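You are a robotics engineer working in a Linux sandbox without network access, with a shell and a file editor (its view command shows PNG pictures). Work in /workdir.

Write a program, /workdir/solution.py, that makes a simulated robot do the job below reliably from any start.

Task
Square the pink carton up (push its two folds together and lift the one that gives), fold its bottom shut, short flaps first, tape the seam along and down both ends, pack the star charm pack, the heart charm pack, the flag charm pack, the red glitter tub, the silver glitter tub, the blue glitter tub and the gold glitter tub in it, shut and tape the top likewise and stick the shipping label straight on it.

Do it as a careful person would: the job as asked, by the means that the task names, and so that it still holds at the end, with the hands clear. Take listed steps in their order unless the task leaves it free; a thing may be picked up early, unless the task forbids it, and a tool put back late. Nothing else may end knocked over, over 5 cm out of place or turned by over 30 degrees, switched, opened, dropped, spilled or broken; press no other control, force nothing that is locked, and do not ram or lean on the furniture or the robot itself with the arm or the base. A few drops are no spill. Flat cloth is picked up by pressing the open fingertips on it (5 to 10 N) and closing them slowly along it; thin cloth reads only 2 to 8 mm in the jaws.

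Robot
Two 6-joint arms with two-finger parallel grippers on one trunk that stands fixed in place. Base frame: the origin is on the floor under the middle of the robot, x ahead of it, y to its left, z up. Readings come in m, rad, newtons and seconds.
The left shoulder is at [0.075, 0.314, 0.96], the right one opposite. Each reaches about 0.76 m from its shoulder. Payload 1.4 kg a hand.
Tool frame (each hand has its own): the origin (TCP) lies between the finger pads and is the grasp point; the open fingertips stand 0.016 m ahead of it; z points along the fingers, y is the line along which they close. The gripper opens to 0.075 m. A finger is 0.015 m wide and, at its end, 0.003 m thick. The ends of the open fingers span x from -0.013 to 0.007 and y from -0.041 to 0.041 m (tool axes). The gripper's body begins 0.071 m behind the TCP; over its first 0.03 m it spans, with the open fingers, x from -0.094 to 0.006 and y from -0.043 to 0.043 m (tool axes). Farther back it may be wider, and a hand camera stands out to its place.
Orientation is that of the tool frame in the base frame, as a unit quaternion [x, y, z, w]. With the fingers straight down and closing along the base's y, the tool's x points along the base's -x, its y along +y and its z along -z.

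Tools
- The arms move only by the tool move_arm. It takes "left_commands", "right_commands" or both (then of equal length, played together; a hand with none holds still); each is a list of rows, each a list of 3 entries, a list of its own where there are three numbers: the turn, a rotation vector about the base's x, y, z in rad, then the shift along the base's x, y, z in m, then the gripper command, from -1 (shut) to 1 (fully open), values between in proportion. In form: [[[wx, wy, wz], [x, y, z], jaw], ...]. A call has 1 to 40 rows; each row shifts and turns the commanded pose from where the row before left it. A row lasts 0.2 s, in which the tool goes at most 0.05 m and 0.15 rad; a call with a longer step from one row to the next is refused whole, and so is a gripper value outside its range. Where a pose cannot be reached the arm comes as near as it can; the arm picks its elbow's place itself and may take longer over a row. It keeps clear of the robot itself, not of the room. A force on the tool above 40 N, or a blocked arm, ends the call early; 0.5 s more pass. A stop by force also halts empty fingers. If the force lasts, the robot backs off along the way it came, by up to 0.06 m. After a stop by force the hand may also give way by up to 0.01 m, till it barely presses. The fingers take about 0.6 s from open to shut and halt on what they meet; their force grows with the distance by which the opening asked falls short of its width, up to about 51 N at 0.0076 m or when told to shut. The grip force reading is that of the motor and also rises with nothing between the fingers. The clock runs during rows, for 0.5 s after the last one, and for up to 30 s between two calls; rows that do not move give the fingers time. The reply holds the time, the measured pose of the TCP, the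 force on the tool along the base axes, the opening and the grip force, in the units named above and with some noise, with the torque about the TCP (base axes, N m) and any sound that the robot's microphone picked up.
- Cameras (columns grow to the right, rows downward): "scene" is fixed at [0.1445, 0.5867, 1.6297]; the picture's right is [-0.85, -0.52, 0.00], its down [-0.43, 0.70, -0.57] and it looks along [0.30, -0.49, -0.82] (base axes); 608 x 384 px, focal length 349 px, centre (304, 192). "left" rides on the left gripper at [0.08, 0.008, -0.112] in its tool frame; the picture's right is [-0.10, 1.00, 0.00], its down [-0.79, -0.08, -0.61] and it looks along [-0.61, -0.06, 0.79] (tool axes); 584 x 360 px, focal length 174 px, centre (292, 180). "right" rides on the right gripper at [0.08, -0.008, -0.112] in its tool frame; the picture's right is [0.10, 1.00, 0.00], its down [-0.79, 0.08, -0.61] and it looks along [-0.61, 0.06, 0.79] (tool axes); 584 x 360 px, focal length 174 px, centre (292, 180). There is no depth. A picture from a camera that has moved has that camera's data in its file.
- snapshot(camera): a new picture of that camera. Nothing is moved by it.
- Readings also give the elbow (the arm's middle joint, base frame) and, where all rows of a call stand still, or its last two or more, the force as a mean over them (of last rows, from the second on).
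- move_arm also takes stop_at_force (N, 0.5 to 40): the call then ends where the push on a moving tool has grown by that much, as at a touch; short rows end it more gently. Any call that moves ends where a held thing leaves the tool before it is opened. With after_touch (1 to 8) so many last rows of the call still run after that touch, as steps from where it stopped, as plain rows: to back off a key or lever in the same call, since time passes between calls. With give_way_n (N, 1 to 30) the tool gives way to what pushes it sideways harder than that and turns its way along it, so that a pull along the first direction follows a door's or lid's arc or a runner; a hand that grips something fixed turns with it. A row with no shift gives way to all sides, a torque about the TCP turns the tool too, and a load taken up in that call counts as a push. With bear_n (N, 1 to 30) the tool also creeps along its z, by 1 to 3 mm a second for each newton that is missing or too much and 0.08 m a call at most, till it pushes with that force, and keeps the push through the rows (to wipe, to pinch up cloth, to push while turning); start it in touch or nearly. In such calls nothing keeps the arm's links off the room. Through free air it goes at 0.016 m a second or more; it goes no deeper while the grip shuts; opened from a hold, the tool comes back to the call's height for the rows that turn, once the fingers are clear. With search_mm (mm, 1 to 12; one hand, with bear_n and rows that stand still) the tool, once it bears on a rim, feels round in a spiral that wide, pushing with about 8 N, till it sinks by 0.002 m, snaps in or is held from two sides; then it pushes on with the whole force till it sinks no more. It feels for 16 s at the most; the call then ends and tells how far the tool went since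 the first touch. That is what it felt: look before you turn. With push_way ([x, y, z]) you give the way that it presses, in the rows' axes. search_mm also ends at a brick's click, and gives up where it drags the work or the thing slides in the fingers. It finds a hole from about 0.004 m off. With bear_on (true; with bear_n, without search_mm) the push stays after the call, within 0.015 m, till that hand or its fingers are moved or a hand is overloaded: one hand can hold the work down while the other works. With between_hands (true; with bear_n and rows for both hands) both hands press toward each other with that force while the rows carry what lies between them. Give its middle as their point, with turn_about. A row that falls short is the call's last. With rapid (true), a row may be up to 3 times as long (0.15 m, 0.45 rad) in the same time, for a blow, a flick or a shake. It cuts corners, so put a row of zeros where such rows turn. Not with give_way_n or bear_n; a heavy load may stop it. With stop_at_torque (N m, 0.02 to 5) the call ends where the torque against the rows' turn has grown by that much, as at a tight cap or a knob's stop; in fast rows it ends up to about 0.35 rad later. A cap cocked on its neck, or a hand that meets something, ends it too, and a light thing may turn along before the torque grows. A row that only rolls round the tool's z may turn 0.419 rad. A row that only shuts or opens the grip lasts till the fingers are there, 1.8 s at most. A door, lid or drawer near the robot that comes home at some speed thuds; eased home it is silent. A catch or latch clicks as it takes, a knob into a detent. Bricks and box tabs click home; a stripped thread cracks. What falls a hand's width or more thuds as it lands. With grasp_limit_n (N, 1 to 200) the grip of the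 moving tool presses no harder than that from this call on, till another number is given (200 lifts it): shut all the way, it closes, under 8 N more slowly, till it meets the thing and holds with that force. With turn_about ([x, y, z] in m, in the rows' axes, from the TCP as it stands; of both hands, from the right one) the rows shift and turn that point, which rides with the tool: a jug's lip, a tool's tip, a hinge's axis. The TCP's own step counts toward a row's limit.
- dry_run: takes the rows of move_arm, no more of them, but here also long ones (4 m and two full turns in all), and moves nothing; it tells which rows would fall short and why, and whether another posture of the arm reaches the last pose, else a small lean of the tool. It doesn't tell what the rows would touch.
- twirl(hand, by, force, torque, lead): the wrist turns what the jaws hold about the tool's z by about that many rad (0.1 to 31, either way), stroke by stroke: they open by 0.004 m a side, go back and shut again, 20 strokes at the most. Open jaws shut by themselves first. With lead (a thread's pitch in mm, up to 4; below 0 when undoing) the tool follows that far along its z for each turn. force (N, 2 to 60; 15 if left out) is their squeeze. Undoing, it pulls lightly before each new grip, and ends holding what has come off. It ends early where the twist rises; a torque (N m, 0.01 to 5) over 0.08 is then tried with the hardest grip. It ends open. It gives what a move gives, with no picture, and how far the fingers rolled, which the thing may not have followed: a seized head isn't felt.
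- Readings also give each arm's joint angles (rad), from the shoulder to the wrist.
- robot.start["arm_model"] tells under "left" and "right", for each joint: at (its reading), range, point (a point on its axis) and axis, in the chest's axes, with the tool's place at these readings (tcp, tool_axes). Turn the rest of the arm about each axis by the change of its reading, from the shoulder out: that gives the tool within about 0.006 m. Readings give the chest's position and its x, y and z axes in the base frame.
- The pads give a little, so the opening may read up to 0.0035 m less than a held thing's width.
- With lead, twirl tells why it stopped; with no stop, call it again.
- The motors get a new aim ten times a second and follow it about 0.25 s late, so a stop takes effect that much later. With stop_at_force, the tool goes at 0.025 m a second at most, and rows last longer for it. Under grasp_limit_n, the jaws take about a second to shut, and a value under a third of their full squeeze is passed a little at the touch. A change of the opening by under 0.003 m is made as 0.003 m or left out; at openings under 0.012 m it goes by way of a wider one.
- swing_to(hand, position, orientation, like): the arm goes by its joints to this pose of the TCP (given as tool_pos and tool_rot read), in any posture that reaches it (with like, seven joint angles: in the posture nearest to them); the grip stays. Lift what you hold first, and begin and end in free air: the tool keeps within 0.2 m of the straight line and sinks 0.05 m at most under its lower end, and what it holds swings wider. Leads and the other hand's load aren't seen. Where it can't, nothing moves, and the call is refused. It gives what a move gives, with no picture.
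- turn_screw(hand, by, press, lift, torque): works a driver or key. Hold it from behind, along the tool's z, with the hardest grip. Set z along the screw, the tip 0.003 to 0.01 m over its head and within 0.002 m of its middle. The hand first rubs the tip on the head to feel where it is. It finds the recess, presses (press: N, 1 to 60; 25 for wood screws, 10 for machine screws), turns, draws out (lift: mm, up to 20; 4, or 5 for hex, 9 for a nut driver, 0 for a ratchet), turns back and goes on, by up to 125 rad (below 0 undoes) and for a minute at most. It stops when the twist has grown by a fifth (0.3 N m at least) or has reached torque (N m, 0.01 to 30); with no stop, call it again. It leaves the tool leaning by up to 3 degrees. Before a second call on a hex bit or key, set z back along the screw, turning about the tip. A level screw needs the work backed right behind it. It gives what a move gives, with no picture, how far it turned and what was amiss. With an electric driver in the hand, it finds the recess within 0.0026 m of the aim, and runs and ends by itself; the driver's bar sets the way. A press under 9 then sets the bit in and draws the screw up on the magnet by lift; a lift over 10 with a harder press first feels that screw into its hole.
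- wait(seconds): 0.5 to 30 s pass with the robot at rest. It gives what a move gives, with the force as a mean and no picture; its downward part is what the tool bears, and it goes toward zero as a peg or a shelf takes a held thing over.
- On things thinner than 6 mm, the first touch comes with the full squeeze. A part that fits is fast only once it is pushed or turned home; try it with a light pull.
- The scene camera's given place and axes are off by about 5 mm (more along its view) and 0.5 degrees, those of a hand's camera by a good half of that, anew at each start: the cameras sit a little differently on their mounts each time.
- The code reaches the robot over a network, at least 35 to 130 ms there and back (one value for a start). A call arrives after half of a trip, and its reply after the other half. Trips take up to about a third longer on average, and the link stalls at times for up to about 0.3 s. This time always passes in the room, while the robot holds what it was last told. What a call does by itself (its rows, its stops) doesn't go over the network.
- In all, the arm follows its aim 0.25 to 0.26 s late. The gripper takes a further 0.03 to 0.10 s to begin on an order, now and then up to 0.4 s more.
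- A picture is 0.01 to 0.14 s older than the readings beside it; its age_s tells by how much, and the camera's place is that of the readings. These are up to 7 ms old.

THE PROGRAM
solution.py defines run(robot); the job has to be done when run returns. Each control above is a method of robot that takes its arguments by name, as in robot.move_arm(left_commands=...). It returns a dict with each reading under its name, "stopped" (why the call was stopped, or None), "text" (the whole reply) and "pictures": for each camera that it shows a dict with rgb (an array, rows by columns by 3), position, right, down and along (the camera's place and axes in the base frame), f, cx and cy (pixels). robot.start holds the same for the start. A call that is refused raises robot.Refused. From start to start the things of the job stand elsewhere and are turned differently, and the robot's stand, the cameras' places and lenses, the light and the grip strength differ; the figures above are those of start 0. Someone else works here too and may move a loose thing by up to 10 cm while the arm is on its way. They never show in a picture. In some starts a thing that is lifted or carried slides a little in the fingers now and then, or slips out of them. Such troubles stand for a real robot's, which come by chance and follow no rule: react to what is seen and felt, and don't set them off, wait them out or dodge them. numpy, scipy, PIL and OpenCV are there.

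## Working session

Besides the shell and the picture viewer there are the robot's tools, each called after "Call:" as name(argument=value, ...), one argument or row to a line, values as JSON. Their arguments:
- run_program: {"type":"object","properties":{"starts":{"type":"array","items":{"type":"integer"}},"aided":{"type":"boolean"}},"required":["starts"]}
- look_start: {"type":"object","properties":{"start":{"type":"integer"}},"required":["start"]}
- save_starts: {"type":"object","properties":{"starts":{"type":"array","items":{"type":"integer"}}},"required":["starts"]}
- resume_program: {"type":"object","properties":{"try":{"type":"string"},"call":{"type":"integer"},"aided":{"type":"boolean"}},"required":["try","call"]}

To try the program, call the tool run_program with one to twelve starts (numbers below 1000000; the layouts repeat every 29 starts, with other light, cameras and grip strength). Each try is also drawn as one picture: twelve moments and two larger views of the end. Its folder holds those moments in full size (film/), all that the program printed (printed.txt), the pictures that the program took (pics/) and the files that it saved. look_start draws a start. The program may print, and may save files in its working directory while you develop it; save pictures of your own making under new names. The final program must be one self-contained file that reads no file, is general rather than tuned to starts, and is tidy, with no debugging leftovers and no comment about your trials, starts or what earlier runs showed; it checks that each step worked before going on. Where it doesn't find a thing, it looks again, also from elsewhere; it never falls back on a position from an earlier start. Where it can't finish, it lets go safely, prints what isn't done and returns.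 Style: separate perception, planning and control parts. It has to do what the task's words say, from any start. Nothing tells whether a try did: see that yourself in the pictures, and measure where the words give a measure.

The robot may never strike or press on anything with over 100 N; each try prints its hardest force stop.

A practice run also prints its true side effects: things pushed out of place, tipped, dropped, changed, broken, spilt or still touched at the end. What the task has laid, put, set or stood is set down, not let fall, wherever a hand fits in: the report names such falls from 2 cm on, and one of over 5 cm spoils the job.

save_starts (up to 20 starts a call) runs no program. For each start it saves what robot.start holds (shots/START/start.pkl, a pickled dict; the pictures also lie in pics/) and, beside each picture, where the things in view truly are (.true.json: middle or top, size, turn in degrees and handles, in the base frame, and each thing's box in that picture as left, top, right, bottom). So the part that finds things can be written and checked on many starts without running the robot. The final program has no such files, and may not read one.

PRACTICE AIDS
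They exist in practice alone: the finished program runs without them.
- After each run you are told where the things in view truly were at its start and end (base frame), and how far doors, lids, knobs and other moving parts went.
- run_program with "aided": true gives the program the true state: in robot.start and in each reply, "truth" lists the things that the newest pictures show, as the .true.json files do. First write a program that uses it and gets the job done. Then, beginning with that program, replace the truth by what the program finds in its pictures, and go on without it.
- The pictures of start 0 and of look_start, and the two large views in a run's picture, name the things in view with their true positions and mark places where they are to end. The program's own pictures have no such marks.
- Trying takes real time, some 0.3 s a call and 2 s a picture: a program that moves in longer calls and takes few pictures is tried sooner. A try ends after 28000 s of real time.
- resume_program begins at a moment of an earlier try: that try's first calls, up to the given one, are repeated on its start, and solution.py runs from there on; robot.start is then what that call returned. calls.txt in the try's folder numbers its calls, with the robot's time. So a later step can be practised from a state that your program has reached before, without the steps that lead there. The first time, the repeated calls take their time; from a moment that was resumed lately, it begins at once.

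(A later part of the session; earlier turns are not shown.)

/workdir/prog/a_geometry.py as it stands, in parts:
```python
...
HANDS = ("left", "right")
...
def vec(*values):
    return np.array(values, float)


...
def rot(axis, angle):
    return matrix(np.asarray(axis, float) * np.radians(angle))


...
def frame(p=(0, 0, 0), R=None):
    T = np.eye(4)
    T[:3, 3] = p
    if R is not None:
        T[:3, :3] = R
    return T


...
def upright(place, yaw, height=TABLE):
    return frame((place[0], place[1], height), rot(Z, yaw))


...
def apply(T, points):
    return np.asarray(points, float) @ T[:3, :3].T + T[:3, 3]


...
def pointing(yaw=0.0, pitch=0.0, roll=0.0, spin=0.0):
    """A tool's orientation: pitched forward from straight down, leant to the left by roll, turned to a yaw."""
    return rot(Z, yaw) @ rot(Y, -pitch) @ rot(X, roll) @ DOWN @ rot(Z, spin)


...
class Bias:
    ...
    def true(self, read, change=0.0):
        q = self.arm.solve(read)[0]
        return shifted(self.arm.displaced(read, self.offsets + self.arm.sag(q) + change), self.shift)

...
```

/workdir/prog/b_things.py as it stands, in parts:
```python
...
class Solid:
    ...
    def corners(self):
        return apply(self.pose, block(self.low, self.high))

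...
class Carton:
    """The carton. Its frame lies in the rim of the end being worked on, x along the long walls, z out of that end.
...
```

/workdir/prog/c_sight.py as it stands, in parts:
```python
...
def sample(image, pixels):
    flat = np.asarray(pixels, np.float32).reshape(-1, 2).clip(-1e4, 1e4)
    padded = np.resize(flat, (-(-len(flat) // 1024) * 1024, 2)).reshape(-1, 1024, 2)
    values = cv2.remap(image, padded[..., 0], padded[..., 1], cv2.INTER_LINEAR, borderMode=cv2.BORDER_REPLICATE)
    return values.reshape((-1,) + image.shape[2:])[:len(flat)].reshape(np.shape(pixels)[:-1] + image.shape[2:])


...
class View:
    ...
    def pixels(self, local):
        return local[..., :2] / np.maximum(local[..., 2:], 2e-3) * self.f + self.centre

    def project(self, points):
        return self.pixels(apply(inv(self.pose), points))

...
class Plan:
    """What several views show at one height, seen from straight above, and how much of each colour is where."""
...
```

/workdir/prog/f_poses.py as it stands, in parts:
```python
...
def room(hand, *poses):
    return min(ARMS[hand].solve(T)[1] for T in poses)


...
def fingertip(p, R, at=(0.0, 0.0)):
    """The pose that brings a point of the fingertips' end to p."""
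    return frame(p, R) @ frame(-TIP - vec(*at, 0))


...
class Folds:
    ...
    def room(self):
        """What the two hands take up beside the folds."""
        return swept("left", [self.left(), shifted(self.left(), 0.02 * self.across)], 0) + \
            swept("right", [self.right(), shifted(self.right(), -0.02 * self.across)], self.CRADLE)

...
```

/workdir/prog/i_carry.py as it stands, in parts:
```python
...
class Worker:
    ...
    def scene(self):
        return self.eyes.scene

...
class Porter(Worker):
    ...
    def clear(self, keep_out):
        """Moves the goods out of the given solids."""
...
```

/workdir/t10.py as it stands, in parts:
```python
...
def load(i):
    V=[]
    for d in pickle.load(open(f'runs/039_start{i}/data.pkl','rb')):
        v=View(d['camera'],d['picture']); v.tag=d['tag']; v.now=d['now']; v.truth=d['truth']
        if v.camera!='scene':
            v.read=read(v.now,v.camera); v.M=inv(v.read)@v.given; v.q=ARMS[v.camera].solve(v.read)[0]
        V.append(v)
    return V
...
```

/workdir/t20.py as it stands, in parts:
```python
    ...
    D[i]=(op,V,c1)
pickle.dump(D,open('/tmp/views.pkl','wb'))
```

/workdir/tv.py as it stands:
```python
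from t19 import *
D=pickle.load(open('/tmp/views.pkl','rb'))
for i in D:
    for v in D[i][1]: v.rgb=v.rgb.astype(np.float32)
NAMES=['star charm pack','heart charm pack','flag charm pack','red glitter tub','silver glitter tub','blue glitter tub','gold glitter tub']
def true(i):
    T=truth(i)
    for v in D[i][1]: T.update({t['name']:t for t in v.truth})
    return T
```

```bash
cd /workdir; tail -n 14 prog/h_eyes.py; head -n 42 prog/j_folds.py; cat prog/c_sight.py | sed -n 1,190p
```

```text
    def thing(self, hand, thing):
        """A thing as a hand above it sees it, or None if it isn't there."""
        taken = [other.place for other in self.scene.goods.values() if other.kind != thing.kind]
        seen, score = find_thing([self.view(hand)], thing.kind, thing.place - 0.02, thing.place + 0.02, taken)
        turn = wrap(seen.yaw - thing.yaw, thing.kind.symmetry) if thing.kind.symmetry else 0.0
        return replace(seen, yaw=thing.yaw + turn) if score > 0.6 else None

    def gun(self):
        """Looks for the gun anywhere on its side of the table."""
        scene = self.scene
        gun, score = find_gun(self.tour("right", OVER_GUN, scene.solids()), *GUN_AREA)
        expect(score > 0.5, "the tape gun is not found")
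        scene.gun = gun
from i_carry import *

# ---------------------------------------------------------------------------------------------------------------------
# Control: squaring the carton up, standing it and folding its flaps
# ---------------------------------------------------------------------------------------------------------------------

ACROSS, PACKING, SLANT = -85.0, -78.0, -40.0


class Folder(Worker):
    """Works on the open carton. Short flaps are folded while it stands ACROSS the table, long ones at a SLANT."""

    def square(self):
        rig, carton = self.rig, self.scene.carton
        folds = Folds(carton)
        left, right = folds.left(), folds.right()
        angles = [angle for angle in (7, 12, 20, 30, 45, 60, 75, 90, 100) if angle > 90 - carton.lean]
        flat = carton.lean > 80
        ready = shifted(right, HOVER) if flat else folds.lifting(90 - carton.lean, 0.05)[0]
        rig.move({"left": SHUT, "right": jaw_for(Folds.CRADLE)})
        self.go({"left": shifted(left, HOVER), "right": ready})
        expect(self.eyes.carton_stayed(*HANDS), "the carton has moved")
        rig.track({"left": shifted(left, 0.02 * Z), "right": shifted(right, 0.02 * Z) if flat else ready}, speed=0.12)
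        rig.move({"left": shifted(left, -0.008 * Z), "right": shifted(right, -0.008 * Z) if flat else ready}, speed=0.04, hold=1)
        left, inward = rig.pose("left"), -folds.across
        if flat:
            right = shifted(right, rig.lag("right")[2] * Z - 0.008 * Z + 0.024 * folds.across)
            rig.move({"left": (left, -8 * Z), "right": right}, speed=0.05)
            rig.move({"left": (left, 8 * (inward - Z)), "right": (right, -8 * inward)}, speed=0.05, hold=1)
            left = rig.pose("left")
            folds.feel(rig.pose("right"))
            expect(abs(folds.hinge[0] + LONG / 2) < 0.022, "the fingers missed the carton's folds")
            rig.move({"left": (left, 20 * inward - 10 * Z), "right": folds.lifting(2)}, speed=0.05)
        for first in range(0, len(angles), 2):
            lifts = [folds.lifting(angle) for angle in angles[first:first + 2]]
            rig.move({"left": [(left, -(push @ inward) * inward - 8 * Z) for _, push in lifts], "right": lifts}, speed=0.1)
        rig.move({"right": folds.lifting(108)})
        rig.relax("left")
        rig.move({"left": [shifted(left, 0.012 * (Z - inward)), shifted(left, 0.08 * (Z - inward))]})
        rig.move({"right": [folds.lifting(angle) for angle in (120, 130, 138)]}, speed=0.1)
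        rig.move({"right": [folds.lifting(120), folds.lifting(100)[0], shifted(folds.lifting(85)[0], 0.035 * (Z + inward))]}, speed=0.15)
        expect(abs(self.eyes.carton(replace(carton, lean=6.0), lean=15).lean) < 20, "the carton did not stay square")
from b_things import *

# ---------------------------------------------------------------------------------------------------------------------
# Perception: pictures, and fitting the outlines of models to them
# ---------------------------------------------------------------------------------------------------------------------

BALL = np.array([unit(p) for p in itertools.product((-1, 0, 1), repeat=3) if any(p)])


def sample(image, pixels):
    flat = np.asarray(pixels, np.float32).reshape(-1, 2).clip(-1e4, 1e4)
    padded = np.resize(flat, (-(-len(flat) // 1024) * 1024, 2)).reshape(-1, 1024, 2)
    values = cv2.remap(image, padded[..., 0], padded[..., 1], cv2.INTER_LINEAR, borderMode=cv2.BORDER_REPLICATE)
    return values.reshape((-1,) + image.shape[2:])[:len(flat)].reshape(np.shape(pixels)[:-1] + image.shape[2:])


def balanced(rgb):
    """The picture with its colour cast taken out, judged by the grey table and walls."""
    few = rgb[::3, ::3].reshape(-1, 3)
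    log = np.log(few + 4)
    red, blue = log[:, 0] - log[:, 1], log[:, 2] - log[:, 1]
    grey = (few[:, 1] > 50) & (few.max(1) < 250) & (abs(red) < 0.13) & (abs(blue) < 0.2)
    cast = vec(np.median(red[grey]), 0, np.median(blue[grey])) if grey.sum() > 300 else np.zeros(3)
    return (rgb * np.exp(-cast)).astype(np.float32)


def grid(low, high, height, step):
    """Level points in rows along x and columns along y."""
    x, y = np.meshgrid(*(np.arange(a, b, step) for a, b in zip(low, high)), indexing="ij")
    return np.dstack([x, y, np.full_like(x, height)])


def camera_pose(picture):
    return frame(picture["position"], axes(picture["along"], x=picture["right"]))


class View:
    """A picture, the pose of the camera that took it, and which of its pixels the robot itself hides."""

    # Ranges of log(red / green) and log(blue / green), and a mix of the channels that steps across the colour's edge.
    COLOURS = {"pink": ((0.15, 0.85), (-0.06, 0.35), (1.0, -1.8, 0.8)),
               "orange": ((0.3, 1.5), (-4.0, -0.55), (0.7, 0.3, -1.0)),
               "blue": ((-4.0, -0.25), (0.3, 3.0), (-1.0, 0.0, 1.0))}

    def __init__(self, camera, picture):
        self.camera, self.given = camera, camera_pose(picture)
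        self.pose = self.given
        self.rgb = cv2.GaussianBlur(balanced(np.asarray(picture["rgb"], np.float32)), (0, 0), 0.6)
        self.f, self.centre = picture["f"], vec(picture["cx"] - 0.5, picture["cy"] - 0.5)
        self.clear = np.zeros(self.rgb.shape[:2], np.float32)
        self.clear[2:-2, 2:-2] = 1
        self.layers = {}

    def pixels(self, local):
        return local[..., :2] / np.maximum(local[..., 2:], 2e-3) * self.f + self.centre

    def project(self, points):
        return self.pixels(apply(inv(self.pose), points))

    def silhouette(self, parts):
        """The mask of convex parts, given in the camera's frame."""
        mask = np.zeros(self.rgb.shape[:2], np.uint8)
        for part in parts:
            if part[:, 2].max() > 0.01:
                hull = cv2.convexHull((self.pixels(part).clip(-2e4, 2e4) * 16).astype(np.int32))
                cv2.fillConvexPoly(mask, hull, 1, shift=4)
        return mask

    def hide(self, parts, T=np.eye(4), margin=6):
        mask = self.silhouette([apply(inv(self.pose) @ T, part) for part in parts])
        self.clear[cv2.dilate(mask, np.ones((2 * margin + 1,) * 2, np.uint8)) > 0] = 0

    def hide_balls(self, spheres):
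        self.hide([ball[:3] + ball[3] * BALL for ball in spheres if apply(inv(self.pose), ball[:3])[2] > ball[3]], margin=1)

    def above_row(self, row):
        """A copy in which all that lies above a row is in sight."""
        other = copy.copy(self)
        other.clear = np.zeros_like(self.clear)
        other.clear[2:row, 2:-2] = 1
        return other

    def lookup(self, points):
        """The colours at points of the room, and which of the points are in sight."""
        pixels = self.project(points)
        return sample(self.rgb, pixels), sample(self.clear, pixels) > 0.99

    def table_grey(self):
        rgb, seen = self.lookup(grid((0.3, -0.7), (0.75, 0.4), TABLE, 0.01))
        grey = seen & (rgb.min(2) > 0.85 * rgb.max(2)) & (rgb.min(2) > 60)
        return np.median(rgb[grey]) if grey.sum() > 20 else 160.0

    def edges(self):
        if "edges" not in self.layers:
            green = np.log(self.rgb[..., 1] + 20)
            slope = np.hypot(cv2.Sobel(green, -1, 1, 0), cv2.Sobel(green, -1, 0, 1)) / 8
            self.layers["edges"] = cv2.GaussianBlur(np.float32(ramp(slope, 0.015, 0.1)), (0, 0), 1.0)
        return self.layers["edges"]

    def layer(self, colour):
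        """Where a colour is, and a measure of it that changes linearly across an edge."""
        if colour == "black":
            light = self.rgb.mean(2)
            return np.float32(light < 0.45 * np.percentile(light[::4, ::4], 80)), -light
        if colour == "lit pink":
            mask, amount = self.layer("pink")
            red = self.rgb[..., 0]
            return mask * (red > 0.78 * cv2.dilate(red * mask, np.ones((9, 9), np.uint8))), red + 0.5 * amount
        if colour not in self.layers:
            (red_low, red_high), (blue_low, blue_high), mix = self.COLOURS[colour]
            log = np.log(self.rgb + 4)
            red, blue = log[..., 0] - log[..., 1], log[..., 2] - log[..., 1]
            mask = (red > red_low) & (red < red_high) & (blue > blue_low) & (blue < blue_high) & (self.rgb.max(2) > 28)
            self.layers[colour] = mask.astype(np.float32), self.rgb @ np.float32(mix)
        return self.layers[colour]


def ramp(value, low, high):
    return np.clip((value - low) / (high - low), 0, 1)


class Plan:
    """What several views show at one height, seen from straight above, and how much of each colour is where."""

    def __init__(self, views, low, high, height, step):
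        self.points, self.step = grid(low, high, height, step), step
        total, weights = np.full(self.points.shape, 1e-6), np.full(self.points.shape[:2], 1e-6)
        for view in views:
            rgb, seen = view.lookup(self.points)
            ray = view.pose[:3, 3] - self.points
            weight = seen * (ray[..., 2].clip(0) / (ray * ray).sum(2)) ** 3
            total += rgb * (weight / view.table_grey())[..., None]
            weights += weight
        self.seen, self.rgb = weights > 0.002, np.float32(total / weights[..., None])
        log = np.log(self.rgb + 0.03)
        red, blue, light = log[..., 0] - log[..., 1], log[..., 2] - log[..., 1], self.rgb.mean(2)
        around = cv2.medianBlur(np.uint8(100 * light.clip(0.75, 1.2)), 2 * round(0.05 / step) + 1) / 100
        light, tint = light / around, np.hypot(red, blue)
        slopes = [cv2.Sobel(cv2.GaussianBlur(np.log(self.rgb + 0.15), (0, 0), 0.001 / step), -1, *way) / (8 * step)
                  for way in ((1, 0), (0, 1))]
        self.layers = {
            "edge": ramp(np.linalg.norm(np.dstack(slopes), axis=2), 20, 120),
            "teal": ramp(red, -0.1, -0.3) * ramp(abs(blue), 0.35, 0.2) * ramp(light, 0.3, 0.5),
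            "red": ramp(red, 0.25, 0.6) * ramp(abs(blue), 0.6, 0.35) * ramp(self.rgb[..., 0], 0.4, 0.6),
            "blue": ramp(blue, 0.1, 0.3) * ramp(red, -0.05, -0.2) * ramp(self.rgb[..., 2], 0.25, 0.4),
            "yellow": ramp(blue, -0.15, -0.45) * ramp(red, 0.4, 0.28) * ramp(light, 0.6, 0.85),
            "orange": ramp(blue, -0.3, -0.6) * ramp(red, 0.25, 0.4),
            "cream": ramp(blue, -0.03, -0.09) * ramp(tint, 0.45, 0.3) * ramp(light, 0.95, 1.15),
            "white": ramp(tint, 0.3, 0.15) * ramp(light, 1.0, 1.25),
            "pale": ramp(light, 0.9, 1.2),
            "charcoal": ramp(light, 0.9, 0.6) * ramp(light, 0.1, 0.22) * ramp(red, 0.7, 0.4),
            "wood": ramp(red - blue, 0.25, 0.45) * ramp(blue, -0.1, -0.2),
            "table": ramp(tint, 0.22, 0.14) * ramp(red - blue, 0.09, 0.04) * ramp(light, 0.45, 0.6)}

    def layer(self, name):
        values = 1 - self.layers[name[4:]] if name.startswith("not ") else self.layers[name]
        return np.float32(values * self.seen)

    def match(self, zones, shape, yaws, taken=()):
        """The place and yaw at which rings of given colours fit best, and the score, from 0 to 1.

        A zone is (inner size, outer size, colour); shape(u, v) is the size of the ring that a point lies on.
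        """
        span = np.arange(-round(0.065 / self.step), round(0.065 / self.step) + 1) * self.step
        x, y = np.meshgrid(span, span, indexing="ij")
        free = np.ones(self.seen.shape, bool)
        for place in taken:
            free &= np.linalg.norm(self.points[..., :2] - place, axis=2) > 0.033
        scores = []
        for yaw in yaws:
            size, score = shape(x * cos(yaw) + y * sin(yaw), y * cos(yaw) - x * sin(yaw)), free * 1.0
            for inner, outer, colour in zones:
                ring = np.float32(ramp(size, inner - self.step / 2, inner + self.step / 2) *
                                  ramp(size, outer + self.step / 2, outer - self.step / 2))
                share = cv2.filter2D(self.layer(colour), -1, ring / ring.sum(), borderType=cv2.BORDER_CONSTANT)
                score = score * share.clip(0) ** (1 / len(zones))
            scores.append(score)
        k, row, column = np.unravel_index(np.argmax(scores), np.shape(scores))
        return self.points[row, column, :2], yaws[k], scores[k][row, column]


def outline(view, parts, spacing=6.0):
    """Points on the joint outline of convex parts in the camera's frame: the two corners that each lies between,
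    its share of the way from the first to the second, and the outward normal in the picture."""
    corners = np.vstack(parts)
    pixels, ends, shares, normals, first = view.pixels(corners), [], [], [], 0
    for part in parts:
        if part[:, 2].min() > 0.01:
            hull = first + cv2.convexHull(np.float32(pixels[first:first + len(part)]), returnPoints=False).ravel()
            for a, b in zip(hull, np.roll(hull, -1)):
```

```bash
cd /workdir; cat dry.py; cat dry_more.py; sed -n 20,120p prog/a_geometry.py | grep -n "^def \|\"\"\"" | head -60
```

```text
"""kinematic dry run with oracle eyes: python3 dry.py [-f FIRST_STEP] [-l LAST] START.."""
import sys,os,pickle,time,traceback
sys.path.insert(0,'/workdir/prog')
from z_job import *
import z_job,h_eyes
np.set_printoptions(precision=3,suppress=True,linewidth=220)
W=pickle.load(open('/workdir/worlds.pkl','rb'))
MODS=[m for m in list(sys.modules.values()) if '/prog/' in (getattr(m,'__file__',None) or '')]
def soft(ok,why):
    if not ok and ('reach' in why or 'room' in why): raise Trouble(why)
for m in MODS:
    m.expect=soft; m.flap_angle=lambda v,c,s:c.angle(s); m.fit_gun=lambda v,g,**k:(g,Fit(0,0,1,99)); m.fit_carton=lambda v,g,*a:(g,Fit(0,0,1,99))
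class Fake:
    class Refused(Exception): pass
    def __init__(s,n):
        s.start=pickle.load(open(f'/workdir/shots/{n%29}/start.pkl','rb')); s.now={k:v for k,v in s.start.items() if k!='pictures'}
        s.T={h:read_pose(s.now,h) for h in HANDS}; s.worst={}; s.job=None; s.moving=[]
    def note(s,key,v,more=''):
        if v<s.worst.get(key,(9,))[0]:
            f=[f for f in traceback.extract_stack() if '/prog/' in f.filename and f.name not in('move','play','track','travel','go','anchor')][-1]; s.worst[key]=(v,f'{f.name}:{f.lineno}{more and chr(47)+more}')
    def put(s):
        B={}
        for h in HANDS:
            q,r=ARMS[h].solve(s.T[h]); s.note('room '+h[0],r)
            s.now[h+'_tool_pos']=s.T[h][:3,3].tolist(); s.now[h+'_tool_rot']=Rotation.from_matrix(s.T[h][:3,:3]).as_quat().tolist()
            H=s.job.rig.hands[h]; B[h]=spheres_at(h,H.bias.true(s.T[h],-H.effort(H.aim,NO_PUSH)/Arm.STIFFNESS),s.now[h+'_width'],H.load)
            sc=s.job.eyes.scene
            if sc:
                s.note('clutter',clearance(B[h],sc.clutter+STAND),f'{h[0]}{np.argmin([clearance(b[None],sc.clutter+STAND) for b in B[h]])}' if clearance(B[h],sc.clutter+STAND)<0.01 else '')
                others=sc.solids('table','carton')[len(STAND)+len(sc.clutter):]
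                if others: s.note('things',clearance(B[h][[0,1,2,3,4,5,6,7,-1]],others))
            if sc and any(f.name=='travel' for f in traceback.extract_stack()) and h in s.moving:
                P=[]
                for part in sc.carton.parts()[:8]:
                    F=frame(part[0],np.column_stack([unit(part[k]-part[0]) for k in (4,2,1)])); p=apply(inv(F),part); P.append(Solid(F,p.min(0),p.max(0)))
                s.note('carton',clearance(B[h],P),f'{h[0]}{np.argmin([clearance(b[None],P) for b in B[h]])}' if clearance(B[h],P)<0.01 else '')
        big=lambda b:b[b[:,3]>0.015]
        s.note('arms',clearance(big(B['left']),STAND[:0]+[Solid(frame(),(9,9,9),(10,10,10))],big(B['right'])))
    def move_arm(s,**k):
        n=max(map(len,k.values())); s.moving=[key[:-9] for key in k]
        for i in range(n):
            for key,rows in k.items():
                h=key[:-9]; w,d,j=rows[i]; assert len(rows)==n and np.linalg.norm(d)<=0.05 and np.linalg.norm(w)<=0.15,(w,d)
                s.T[h]=frame(s.T[h][:3,3]+d,matrix(w)@s.T[h][:3,:3]); s.now[h+'_width']=(j+1)*0.0375
            s.put()
        s.now['time']+=0.2*n+0.6; s.now['stopped']=None
        return dict(s.now)
    def swing_to(s,hand,position,orientation): s.T[hand]=frame(position,Rotation.from_quat(orientation).as_matrix()); s.put(); return dict(s.now)
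    def wait(s,seconds): s.now['time']+=seconds; return dict(s.now)
def world(n):
    w=W[n]
    if isinstance(w,Scene): return copy.deepcopy(w)
    c,G,goods,front,S,label=w; return Scene(c,{g.kind:g for g in goods},G,label,front,S+feeder(label))
def oracle(job,n):
    e=job.eyes
    def survey():
        job.rig.travel(REST,UNSURVEYED,OPEN); e.scene=world(n); return e.scene
    z_job.Seam.feel=lambda *a:0; z_job.Seam.miss=lambda *a:0*Z
    e.survey=survey; e.view=lambda *c:None; job.gunner.look=lambda:None; job.taper.start=lambda seam:job.rig.move({'right':[seam.gun(s)@job.gunner.held for s in (Seam.READY,Seam.START)]}); e.thing=lambda h,t:t; e.goods=lambda k:None
    if hasattr(sys.modules['__main__'],'more'): more(job)
exec(open('/workdir/dry_more.py').read()) if os.path.exists('/workdir/dry_more.py') else None
if __name__=='__main__':
  a=sys.argv[1:]; first=last=None; every='-v' in a; a=[x for x in a if x!='-v']
  CK=None
  if '-c' in a: k=a.index('-c'); CK=a[k+1]; del a[k:k+2]
  if '-l' in a: k=a.index('-l'); last=a[k+1]; del a[k:k+2]
  if '-f' in a: k=a.index('-f'); first=a[k+1]; del a[k:k+2]
  for n in (map(int,a) if a else W):
    r=Fake(n); job=r.job=Job(r); oracle(job,n); t0=time.time(); out=[]; on=not first
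    done=[]
    if CK:
        c=pickle.load(open(CK,'rb')); job.rig.hands=c['hands']; job.eyes.scene=c['scene']; done=c['done']
        for name,d in c['own'].items(): (job if name=='job' else getattr(job,name)).__dict__.update(d)
        for h in HANDS: r.T[h]=job.rig.hands[h].sent
        for h in HANDS: r.now[h+'_tool_pos']=r.T[h][:3,3].tolist(); r.now[h+'_tool_rot']=Rotation.from_matrix(r.T[h][:3,:3]).as_quat().tolist()
    for words,step in job.steps():
        if words in done: continue
        r.worst={}; on=on or first in words
        try: step()
        except Trouble as e: out.append(f'   TROUBLE {words}: {e} {[f"{f.name}:{f.lineno}" for f in traceback.extract_tb(e.__traceback__)][1:4]}'); break
        lim={'room l':0.1,'room r':0.1,'clutter':0.004,'things':0.0,'arms':0.012,'carton':0.008}
        bad=[f'{k} {v:.3f}@{w}' for k,(v,w) in r.worst.items() if v<lim[k] or every]
        if bad and on: out.append(f'   {words}: '+', '.join(bad))
        if last and last in words: break
    print(n,f"t={r.now['time']:.0f} cpu={time.time()-t0:.0f}",*out,sep='\n' if out else ' ')
if os.environ.get('TRACE'):
    _shift=Porter.shift
    def shift(self,kind,wanted,keep_out,fits=lambda t:1.0):
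        a=self.scene.goods[kind].place.copy(); _shift(self,kind,wanted,keep_out,fits); t=self.scene.goods[kind]
        print('    shift',kind.name,a,'->',t.place,'want',wanted,'fits %.2f'%fits(t))
    Porter.shift=shift
4:def vec(*values):
8:def unit(v):
12:def sin(angle):
16:def cos(angle):
20:def bearing(v):
24:def wrap(angle, period=360.0):
28:def matrix(turn):
32:def rot(axis, angle):
36:def rotvec(R):
41:def frame(p=(0, 0, 0), R=None):
49:def twist(values):
50:    """The small displacement given by a shift and a rotation vector."""
54:def upright(place, yaw, height=TABLE):
58:def inv(T):
62:def apply(T, points):
66:def shifted(T, shift):
70:def backed(T, distance):
71:    """A tool's pose drawn back along its own z."""
75:def axes(z, x=None, y=None):
76:    """The orientation with its z exactly and its x or y as nearly as given."""
83:def pointing(yaw=0.0, pitch=0.0, roll=0.0, spin=0.0):
84:    """A tool's orientation: pitched forward from straight down, leant to the left by roll, turned to a yaw."""
88:def blend(A, B, s):
92:def gap(A, B):
93:    """Distance and angle (rad) between two poses."""
97:def block(low, high):
101:def drum(centre, radius, low, high, corners=24):
```

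```bash
cd /workdir; python3 - <<'E'
import json,glob
for f in sorted(glob.glob('shots/10/pics/*.true.json')):
    d=json.load(open(f))
    for t in (d if isinstance(d,list) else d.get('things',d)):
        if 'label' in str(t.get('name','')): print(f,t)
E
ls runs/039_start10/ runs/039_start10/pics | head -50; cat vv.py; cat gt.py | head -30
```

```text
shots/10/pics/000_left.true.json {'name': 'shipping label', 'centre': [0.673, 0.12, 0.815], 'size': [0.06, 0.09, 0.0], 'yaw': -90.0, 'tilt': 0, 'foot_top_z': [0.814, 0.816], 'box': [267, 237, 295, 259]}
shots/10/pics/000_right.true.json {'name': 'shipping label', 'centre': [0.673, 0.12, 0.815], 'size': [0.06, 0.09, 0.0], 'yaw': -90.0, 'tilt': 0, 'foot_top_z': [0.814, 0.816]}
shots/10/pics/000_scene.true.json {'name': 'shipping label', 'centre': [0.673, 0.12, 0.815], 'size': [0.06, 0.09, 0.0], 'yaw': -90.0, 'tilt': 0, 'foot_top_z': [0.814, 0.816], 'box': [337, 117, 378, 137]}
runs/039_start10/:
calls.txt
data.pkl
film
film.png
pics
printed.txt
solution.py

runs/039_start10/pics:
000_left.json
000_left.png
000_right.json
000_right.png
000_scene.json
000_scene.png
004_scene.json
004_scene.png
005_left.json
005_left.png
008_left.json
008_left.png
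010_left.json
010_left.png
013_left.json
013_left.png
015_left.json
015_left.png
018_left.json
018_left.png
020_left.json
020_left.png
023_left.json
023_left.png
025_left.json
025_left.png
028_left.json
028_left.png
030_right.json
030_right.png
033_right.json
033_right.png
035_right.json
035_right.png
038_right.json
038_right.png
040_right.json
040_right.png
043_right.json
043_right.png
"""python3 vv.py RUN k k ..: sheet of saved views with the fitted carton"""
import sys,glob,pickle; sys.path.insert(0,'/workdir/prog')
from z_job import *
d=glob.glob(f'/workdir/runs/{sys.argv[1]}*')[0]; ims=[]
for k in map(int,sys.argv[2:]):
    v=pickle.load(open(f'{d}/v{k:03d}.pkl','rb')); im=cv2.resize(v.rgb,None,fx=1.3,fy=1.3,interpolation=cv2.INTER_CUBIC)
    f=[j for j in range(k,k-3,-1) if glob.glob(f'{d}/fit{j:03d}.pkl')]
    if f:
        c=pickle.load(open(f'{d}/fit{f[0]:03d}.pkl','rb'))[2]
        for p in c.parts():
            if apply(inv(v.pose),p)[:,2].min()>0.01: cv2.polylines(im,[cv2.convexHull(np.int32((v.project(p)+.5)*1.3*16))],True,(0,255,0),1,cv2.LINE_AA,4)
    if v.camera!='scene': im=im[::-1,::-1]
    o=np.zeros((500,790,3),np.uint8); o[:im.shape[0],:im.shape[1]]=im[:500,:790]; ims.append(o)
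if len(ims)%2: ims.append(ims[0]*0)
cv2.imwrite('/workdir/v/a.png',np.vstack([np.hstack(ims[i:i+2]) for i in range(0,len(ims),2)])[...,::-1])
import sys,pickle; sys.path.insert(0,'/workdir/prog')
from z_job import *
from scipy.optimize import least_squares
np.set_printoptions(precision=3,suppress=True,linewidth=200)
def true_gun(t,G0):
    def res(w):
        R=G0[:3,:3]@Rotation.from_rotvec(w).as_matrix()
        return np.r_[(R@vec(-0.094,-0.0175,0)-(vec(*t['handles'][0])-t['centre']))*1e3, (np.degrees(np.arccos(R[2,2]))-t['tilt'])*2, wrap(bearing(R[:,0])-t['yaw'])*2*np.hypot(*R[:2,0])]
    r=least_squares(res,np.zeros(3)); return frame(t['centre'],G0[:3,:3]@Rotation.from_rotvec(r.x).as_matrix()),r.fun
def delta(A,B):
    D=inv(A)@B; return np.round(D[:3,3]*1e3,1),np.round(np.degrees(rotvec(D[:3,:3])),1)
```

```bash
cd /workdir; python3 - <<'E'
import cv2,numpy as np,glob
fs=['runs/039_start10/pics/023_left.png','runs/039_start10/pics/025_left.png','runs/039_start10/pics/028_left.png']
ims=[cv2.imread(f)[::-1,::-1] for f in fs]
big=cv2.resize(ims[2][60:300,150:450],None,fx=3,fy=3,interpolation=cv2.INTER_CUBIC)
top=np.hstack([ims[0],ims[1]])
o=np.zeros((360+720,1168,3),np.uint8); o[:360]=top; o[360:,:900]=big
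cv2.imwrite('v/a.png',o)
E
python3 - <<'E'
import json,glob
for n in range(29):
    for f in sorted(glob.glob(f'/workdir/shots/{n}/pics/*scene.true.json')):
        d=json.load(open(f)); d={t['name']:t for t in (d if isinstance(d,list) else d.get('things',d))}
        l=d.get('shipping label'); fd=d.get('label feeder')
        print(n,l and (l['centre'],l['yaw']),fd and (fd['centre'],fd['size'],fd['yaw']))
E
```

```text
0 ([0.621, 0.141, 0.815], -70.0) None
1 ([0.673, 0.02, 0.815], -90.0) None
2 ([0.573, 0.07, 0.815], -90.0) None
3 ([0.554, 0.112, 0.815], -88.0) None
4 ([0.589, 0.011, 0.815], -97.0) None
5 ([0.683, 0.137, 0.815], -102.0) None
6 ([0.573, 0.07, 0.815], -90.0) None
7 ([0.571, 0.065, 0.815], -90.0) None
8 ([0.744, 0.068, 0.815], -92.0) None
9 ([0.647, 0.134, 0.815], -93.0) None
10 ([0.673, 0.12, 0.815], -90.0) None
11 ([0.627, 0.01, 0.815], -66.0) None
12 ([0.623, 0.07, 0.815], -90.0) None
13 ([0.732, 0.116, 0.815], -70.0) None
14 ([0.695, 0.023, 0.815], -92.0) None
15 ([0.691, 0.058, 0.815], -104.0) None
16 ([0.684, 0.074, 0.815], -95.0) None
17 ([0.635, 0.082, 0.815], -95.0) None
18 ([0.642, 0.135, 0.815], -107.0) None
19 ([0.685, 0.062, 0.815], -101.0) None
20 ([0.689, -0.021, 0.815], -96.0) None
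21 ([0.721, 0.043, 0.815], -101.0) None
22 ([0.667, 0.192, 0.815], -96.0) None
23 ([0.681, -0.002, 0.815], -94.0) None
24 ([0.723, 0.02, 0.815], -90.0) None
25 ([0.614, -0.031, 0.815], -88.0) None
26 ([0.64, 0.049, 0.815], -95.0) None
27 ([0.745, 0.026, 0.815], -80.0) None
28 ([0.634, 0.146, 0.815], -87.0) None
```

View /workdir/v/a.png

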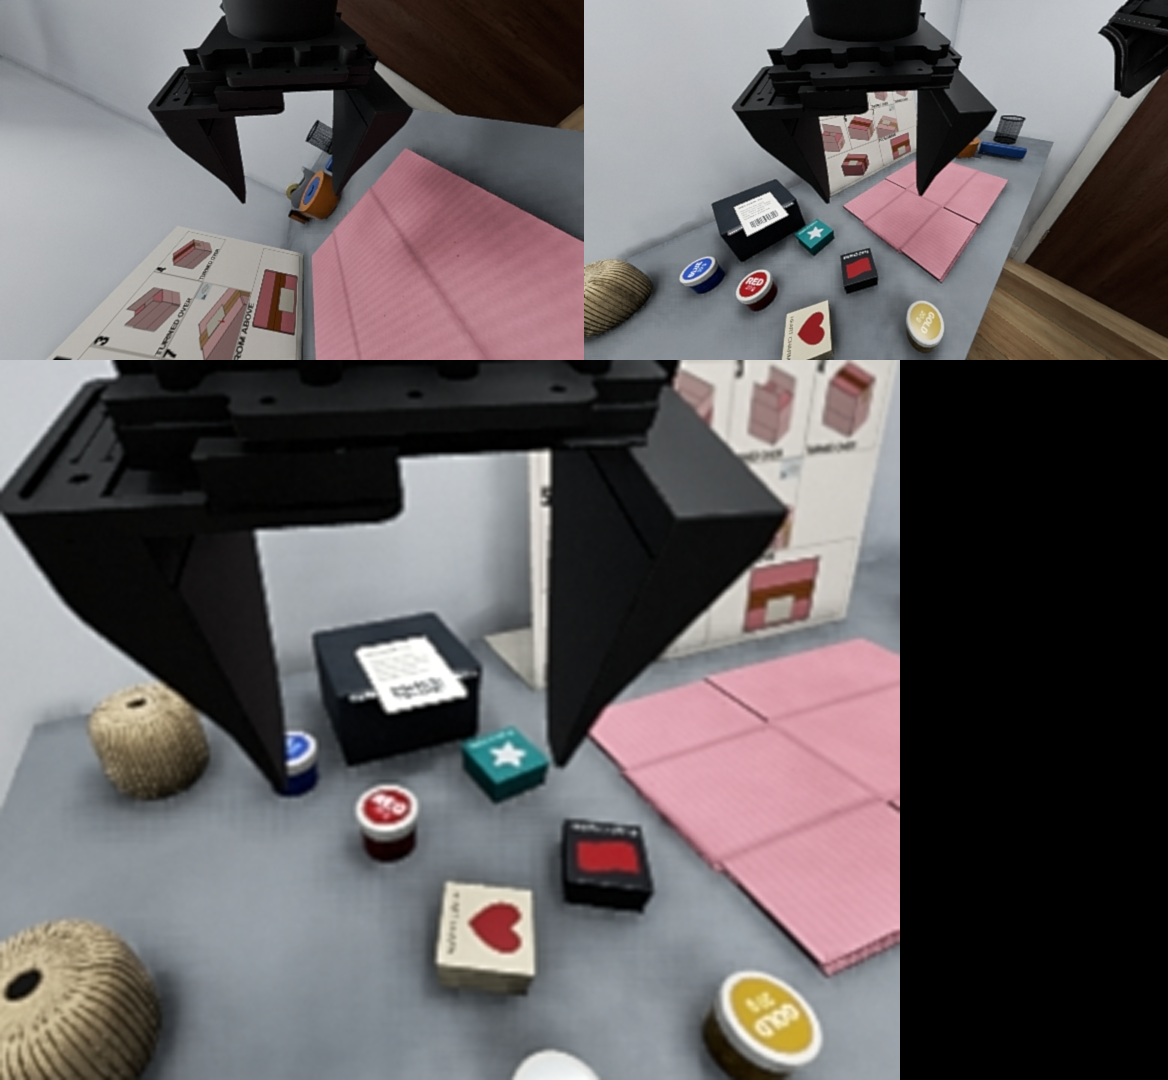

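```bash
cd /workdir; cat > t30.py <<'E'
from gt import *
import glob
# rectified leaflet from saved views of run 053/047
from PIL import Image
best=[]
for f in glob.glob('runs/04[5-9]_start10/v*.pkl')+glob.glob('runs/05[0-3]_start10/v*.pkl'):
    v=pickle.load(open(f,'rb'))
    p=vec(0.745,-0.23,0.80); c=apply(inv(v.pose),p)
    if c[2]>0.05:
        px=v.pixels(c)
        if 60<px[0]<520 and 40<px[1]<320 and v.clear[int(px[1]),int(px[0])]: best.append((c[2]/v.f,f))
best.sort(); print(best[:6])
ims=[]
for _,f in best[:3]:
    v=pickle.load(open(f,'rb'))
    s,y=np.meshgrid(np.arange(0.32,-0.02,-0.0006),np.arange(-0.01,-0.45,-0.0006),indexing='ij')
    P=np.dstack([0.764+ (s-0.155)*sin(18)-0.002,y,0.887+(s-0.155)*cos(18)])
    ims.append(sample(v.rgb,v.project(P)))
cv2.imwrite('v/a.png',np.hstack(ims[:2])[...,::-1])
E
python3 t30.py
```

```text
[(np.float64(0.0016288477336113868), 'runs/052_start10/v007.pkl'), (np.float64(0.0016456000877473054), 'runs/049_start10/v009.pkl'), (np.float64(0.00167856724318644), 'runs/053_start10/v023.pkl'), (np.float64(0.0017586284295554788), 'runs/052_start10/v016.pkl'), (np.float64(0.001954198905627565), 'runs/053_start10/v013.pkl'), (np.float64(0.002078735651518962), 'runs/045_start10/v001.pkl')]
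```

View /workdir/v/a.png

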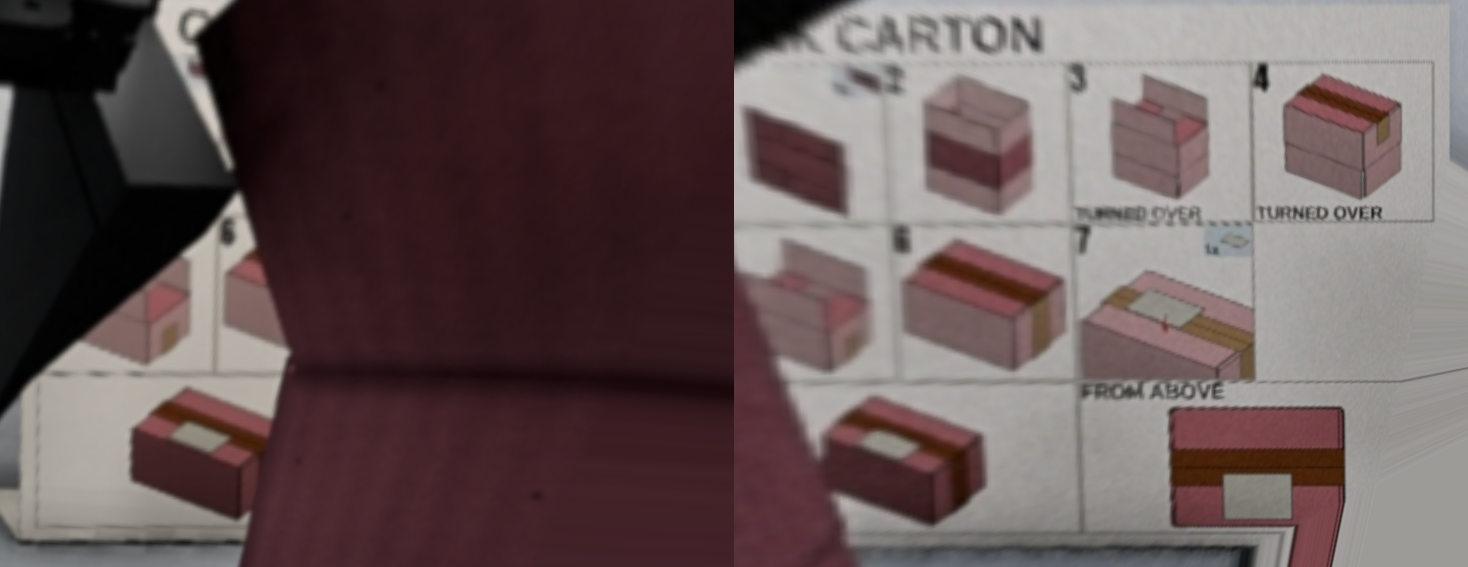

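```bash
cd /workdir; sed -n 100,108p prog/a_geometry.py; cat > t31.py <<'E'
from gt import *
import json,glob
Ls=[]
for n in range(29):
    d=json.load(open(f'/workdir/shots/{n}/pics/000_scene.true.json')); d={t['name']:t for t in (d if isinstance(d,list) else d.get('things',d))}
    l=d['shipping label']; Ls.append(upright(l['centre'][:2],l['yaw']+90,0.815))
def pinch(L,dip,spin,askew=0): return L@fingertip((-0.033,0,0),rot(Y,dip)@pointing(askew,90,0,spin))
for hand in HANDS:
  for spin in (90,-90):
    for askew in (-20,0,20):
      print(hand,spin,askew,end=' pick ')
      for dip in (10,20,30):
        r=[room(hand,pinch(L,dip,spin,askew)) for L in Ls]; print(f'd{dip}: {min(r):.2f}/{np.median(r):.2f}',end=' ')
      print(' place',end=' ')
      for x in (0.445,0.5):
        for yaw in (-42,-30):
          c=Carton(vec(x,-0.165),yaw,floored=True); print(*[f'{room(hand,pinch(c.frame()@frame((0,0.037,0.006)),dip,spin,askew)):.2f}' for dip in (20,32)],end=' | ')
      print()
E
python3 t31.py
```

```text
def pointing(yaw=0.0, pitch=0.0, roll=0.0, spin=0.0):
    """A tool's orientation: pitched forward from straight down, leant to the left by roll, turned to a yaw."""
    return rot(Z, yaw) @ rot(Y, -pitch) @ rot(X, roll) @ DOWN @ rot(Z, spin)


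def blend(A, B, s):
    return frame(A[:3, 3] + s * (B[:3, 3] - A[:3, 3]), matrix(s * rotvec(B[:3, :3] @ A[:3, :3].T)) @ A[:3, :3])
left 90 -20 pick d10: -0.03/0.32 d20: 0.30/0.56 d30: 0.44/0.69  place 0.52 0.53 | 0.56 0.69 | 0.48 0.48 | 0.59 0.64 | 
left 90 0 pick d10: -0.10/0.47 d20: -0.14/0.67 d30: -0.26/0.75  place 0.57 0.61 | 0.69 0.78 | 0.53 0.56 | 0.65 0.72 | 
left 90 20 pick d10: -1.01/0.42 d20: -1.01/0.49 d30: -1.05/0.59  place 0.64 0.71 | 0.62 0.71 | 0.59 0.64 | 0.71 0.78 | 
left -90 -20 pick d10: -0.09/0.35 d20: 0.11/0.39 d30: -0.04/0.34  place 0.54 0.56 | 0.43 0.40 | 0.56 0.60 | 0.45 0.44 | 
left -90 0 pick d10: -0.03/0.31 d20: -0.18/0.33 d30: -0.34/0.26  place 0.48 0.48 | 0.37 0.31 | 0.51 0.52 | 0.40 0.36 | 
left -90 20 pick d10: -0.25/0.32 d20: -0.26/0.20 d30: -0.38/0.10  place 0.42 0.38 | 0.25 0.15 | 0.46 0.44 | 0.32 0.24 | 
right 90 -20 pick d10: -1.10/0.08 d20: -1.09/-0.17 d30: -1.13/-0.30  place -0.29 -0.60 | -0.61 -0.90 | -0.43 -0.73 | -0.88 -1.08 | 
right 90 0 pick d10: -0.20/0.31 d20: -0.25/0.16 d30: -0.38/0.04  place -1.01 -1.04 | -0.55 -0.63 | -0.84 -0.85 | -0.31 -0.46 | 
right 90 20 pick d10: 0.22/0.36 d20: 0.09/0.27 d30: -0.16/0.17  place -0.25 -0.45 | 0.01 -0.17 | -0.13 -0.33 | 0.08 -0.09 | 
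right -90 -20 pick d10: -1.99/-0.33 d20: -1.98/-0.44 d30: -2.02/-0.61  place -0.21 -0.12 | 0.12 0.26 | -0.48 -0.40 | 0.18 0.23 | 
right -90 0 pick d10: -0.83/0.49 d20: -0.91/0.46 d30: -1.06/0.17  place 0.31 0.52 | 0.35 0.55 | 0.32 0.53 | 0.39 0.59 | 
right -90 20 pick d10: -0.33/0.56 d20: -0.35/0.68 d30: -0.44/0.68  place 0.43 0.62 | 0.59 0.74 | 0.51 0.68 | 0.69 0.84 | 
```

```bash
cd /workdir; cat t26.py | head -30; cat > t32.py <<'E'
from gt import *
D=pickle.load(open('/tmp/views.pkl','rb')); W=pickle.load(open('worlds.pkl','rb')); ims=[]
for n in W:
    views=D[n][1]; sc=W[n]
    p=Plan(views,(0.2,-0.3),(0.9,0.7),TABLE,0.0025); im=np.uint8((p.rgb*150).clip(0,255)).copy()
    px=lambda q:np.int32((np.array(q)[...,:2]-[0.2,-0.3])/0.0025)[...,::-1]
    for s in sc.clutter: cv2.polylines(im,[cv2.convexHull(np.ascontiguousarray(px(s.corners())))],True,(0,255,0),1)
    cv2.line(im,tuple(px((sc.front,-0.3))),tuple(px((sc.front,0.7))),(255,0,0)); cv2.line(im,tuple(px((0.2,0.4))),tuple(px((0.9,0.4))),(255,255,0))
    im=im[::-1,::-1].copy(); cv2.putText(im,str(n),(5,20),0,0.7,(255,0,0),2); ims.append(im)
cv2.imwrite('v/a.png',np.vstack([np.hstack(ims[i:i+3]) for i in range(0,12,3)])[...,::-1])
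E
python3 t32.py
```

```text
from tv import *
ims=[]; W={}
for i in STARTS:
    op,V,c=D[i]; T=true(i)
    G,sc=find_gun(V,(0.3,-0.8),(0.75,-0.25))
    lab=find_thing(V,LABEL,(0.5,-0.15),(0.8,0.3))[0]
    goods=[Thing(k,np.array(T[k.name]['centre'][:2]),T[k.name]['yaw']) for k in GOODS]
    front,S=survey_table(V,[c.solid()]+feeder(lab)+Gun.solids(G)+[g.solid() for g in goods])
    W[i]=(c,G,goods,front,S,find_thing(V,LABEL,(0.5,-0.15),(0.8,0.3))[0])
    p=Plan(V,(0.15,-0.95),(0.9,0.45),0.74,0.003); im=np.ascontiguousarray(p.rgb*150)
    for s in S+feeder(lab)+Gun.solids(G)+[c.solid()]:
        cv2.polylines(im,[cv2.convexHull(np.int32(((s.corners()[:,:2]-[0.15,-0.95])/0.003)[:,::-1]))],True,(0,255,0))
    im[int((front-.15)/.003)]=(255,0,0); ims.append(im[::-1,::-1])
    print(i,round(front,2),'gun',G[:2,3]*1e3,round(bearing(G[:,0])),'carton',np.array(c.place)*1e3,round(c.yaw+90),[(k,t.get('centre')) for k,t in T.items() if 'carton' not in k and k not in NAMES+['shipping label','blue tape gun'] and 'goal' not in k] if i<2 else '')
pickle.dump(W,open('worlds.pkl','wb'))
sheet(ims,'v/a.png',3)Traceback (most recent call last):
  File "/workdir/t32.py", line 5, in <module>
    p=Plan(views,(0.2,-0.3),(0.9,0.7),TABLE,0.0025); im=np.uint8((p.rgb*150).clip(0,255)).copy()
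  File "/workdir/prog/c_sight.py", line 129, in __init__
    rgb, seen = view.lookup(self.points)
                ~~~~~~~~~~~^^^^^^^^^^^^^
  File "/workdir/prog/c_sight.py", line 86, in lookup
    return sample(self.rgb, pixels), sample(self.clear, pixels) > 0.99
           ~~~~~~^^^^^^^^^^^^^^^^^^
  File "/workdir/prog/c_sight.py", line 13, in sample
    values = cv2.remap(image, padded[..., 0], padded[..., 1], cv2.INTER_LINEAR, borderMode=cv2.BORDER_REPLICATE)
cv2.error: OpenCV(4.12.0) /io/opencv/modules/imgproc/src/imgwarp.cpp:1807: error: (-215:Assertion failed) ifunc != 0 in function 'remap'
```

View /workdir/v/a.png

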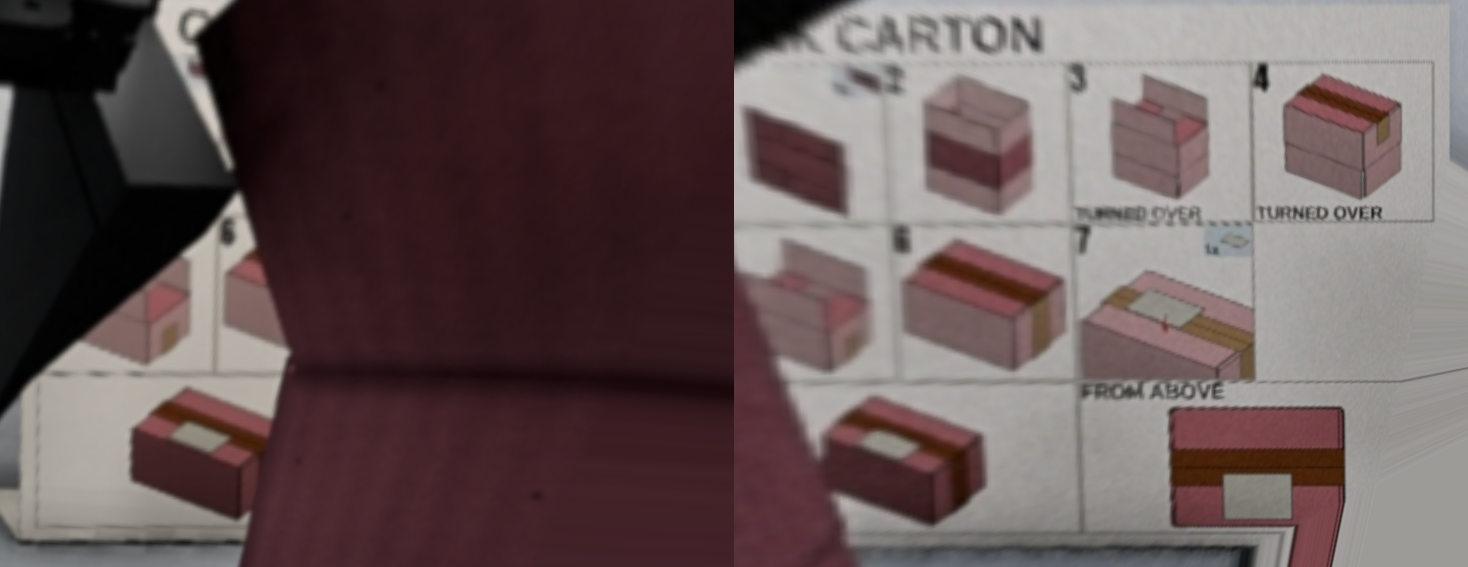

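```bash
cd /workdir; sed -i 's/^from gt import \*/from tv import */; s/^D=pickle.load(open(.\/tmp\/views.pkl.,.rb.)); //' t32.py; sed -i "s/sc=W\[n\]/c,G,goods,front,S,lab=W[n]; sc=Scene(c,{},G,lab,front,S+feeder(lab))/" t32.py; python3 t32.py
```

```text
Traceback (most recent call last):
  File "/workdir/t32.py", line 4, in <module>
    views=D[n][1]; c,G,goods,front,S,lab=W[n]; sc=Scene(c,{},G,lab,front,S+feeder(lab))
                                                  ^^^^^
NameError: name 'Scene' is not defined
```

View /workdir/v/a.png

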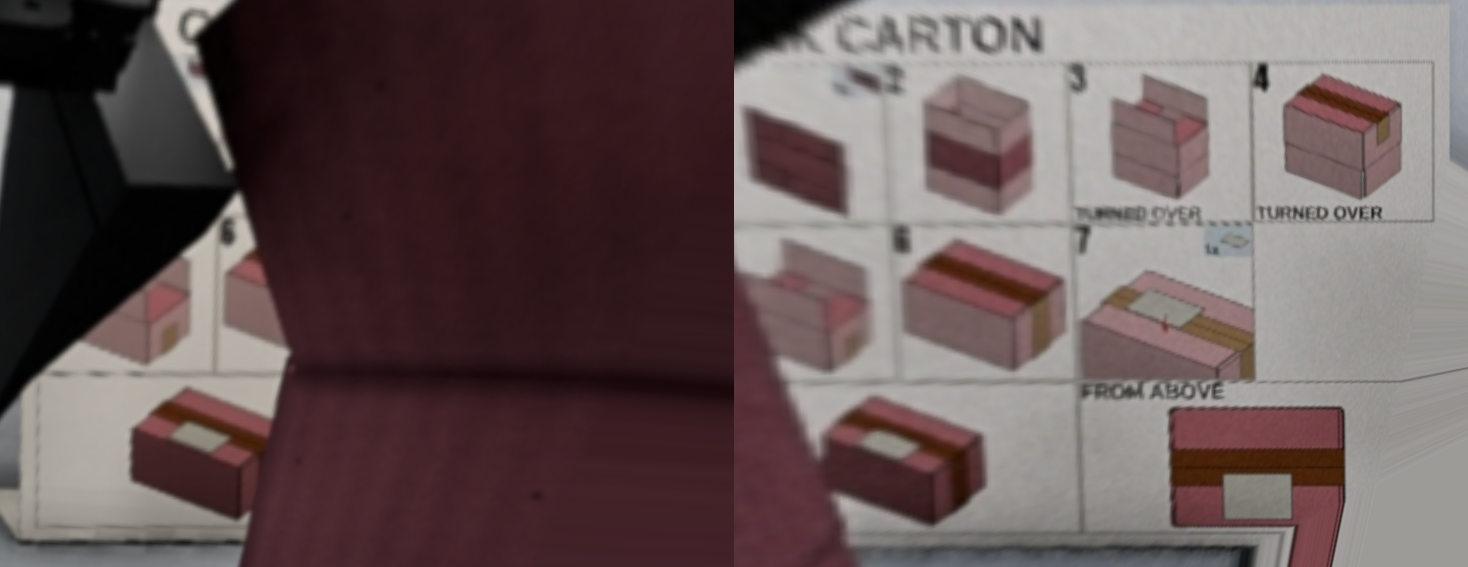

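```bash
cd /workdir; sed -i '1a from f_poses import Scene' t32.py; python3 t32.py && echo ok
```

```text
ok
```

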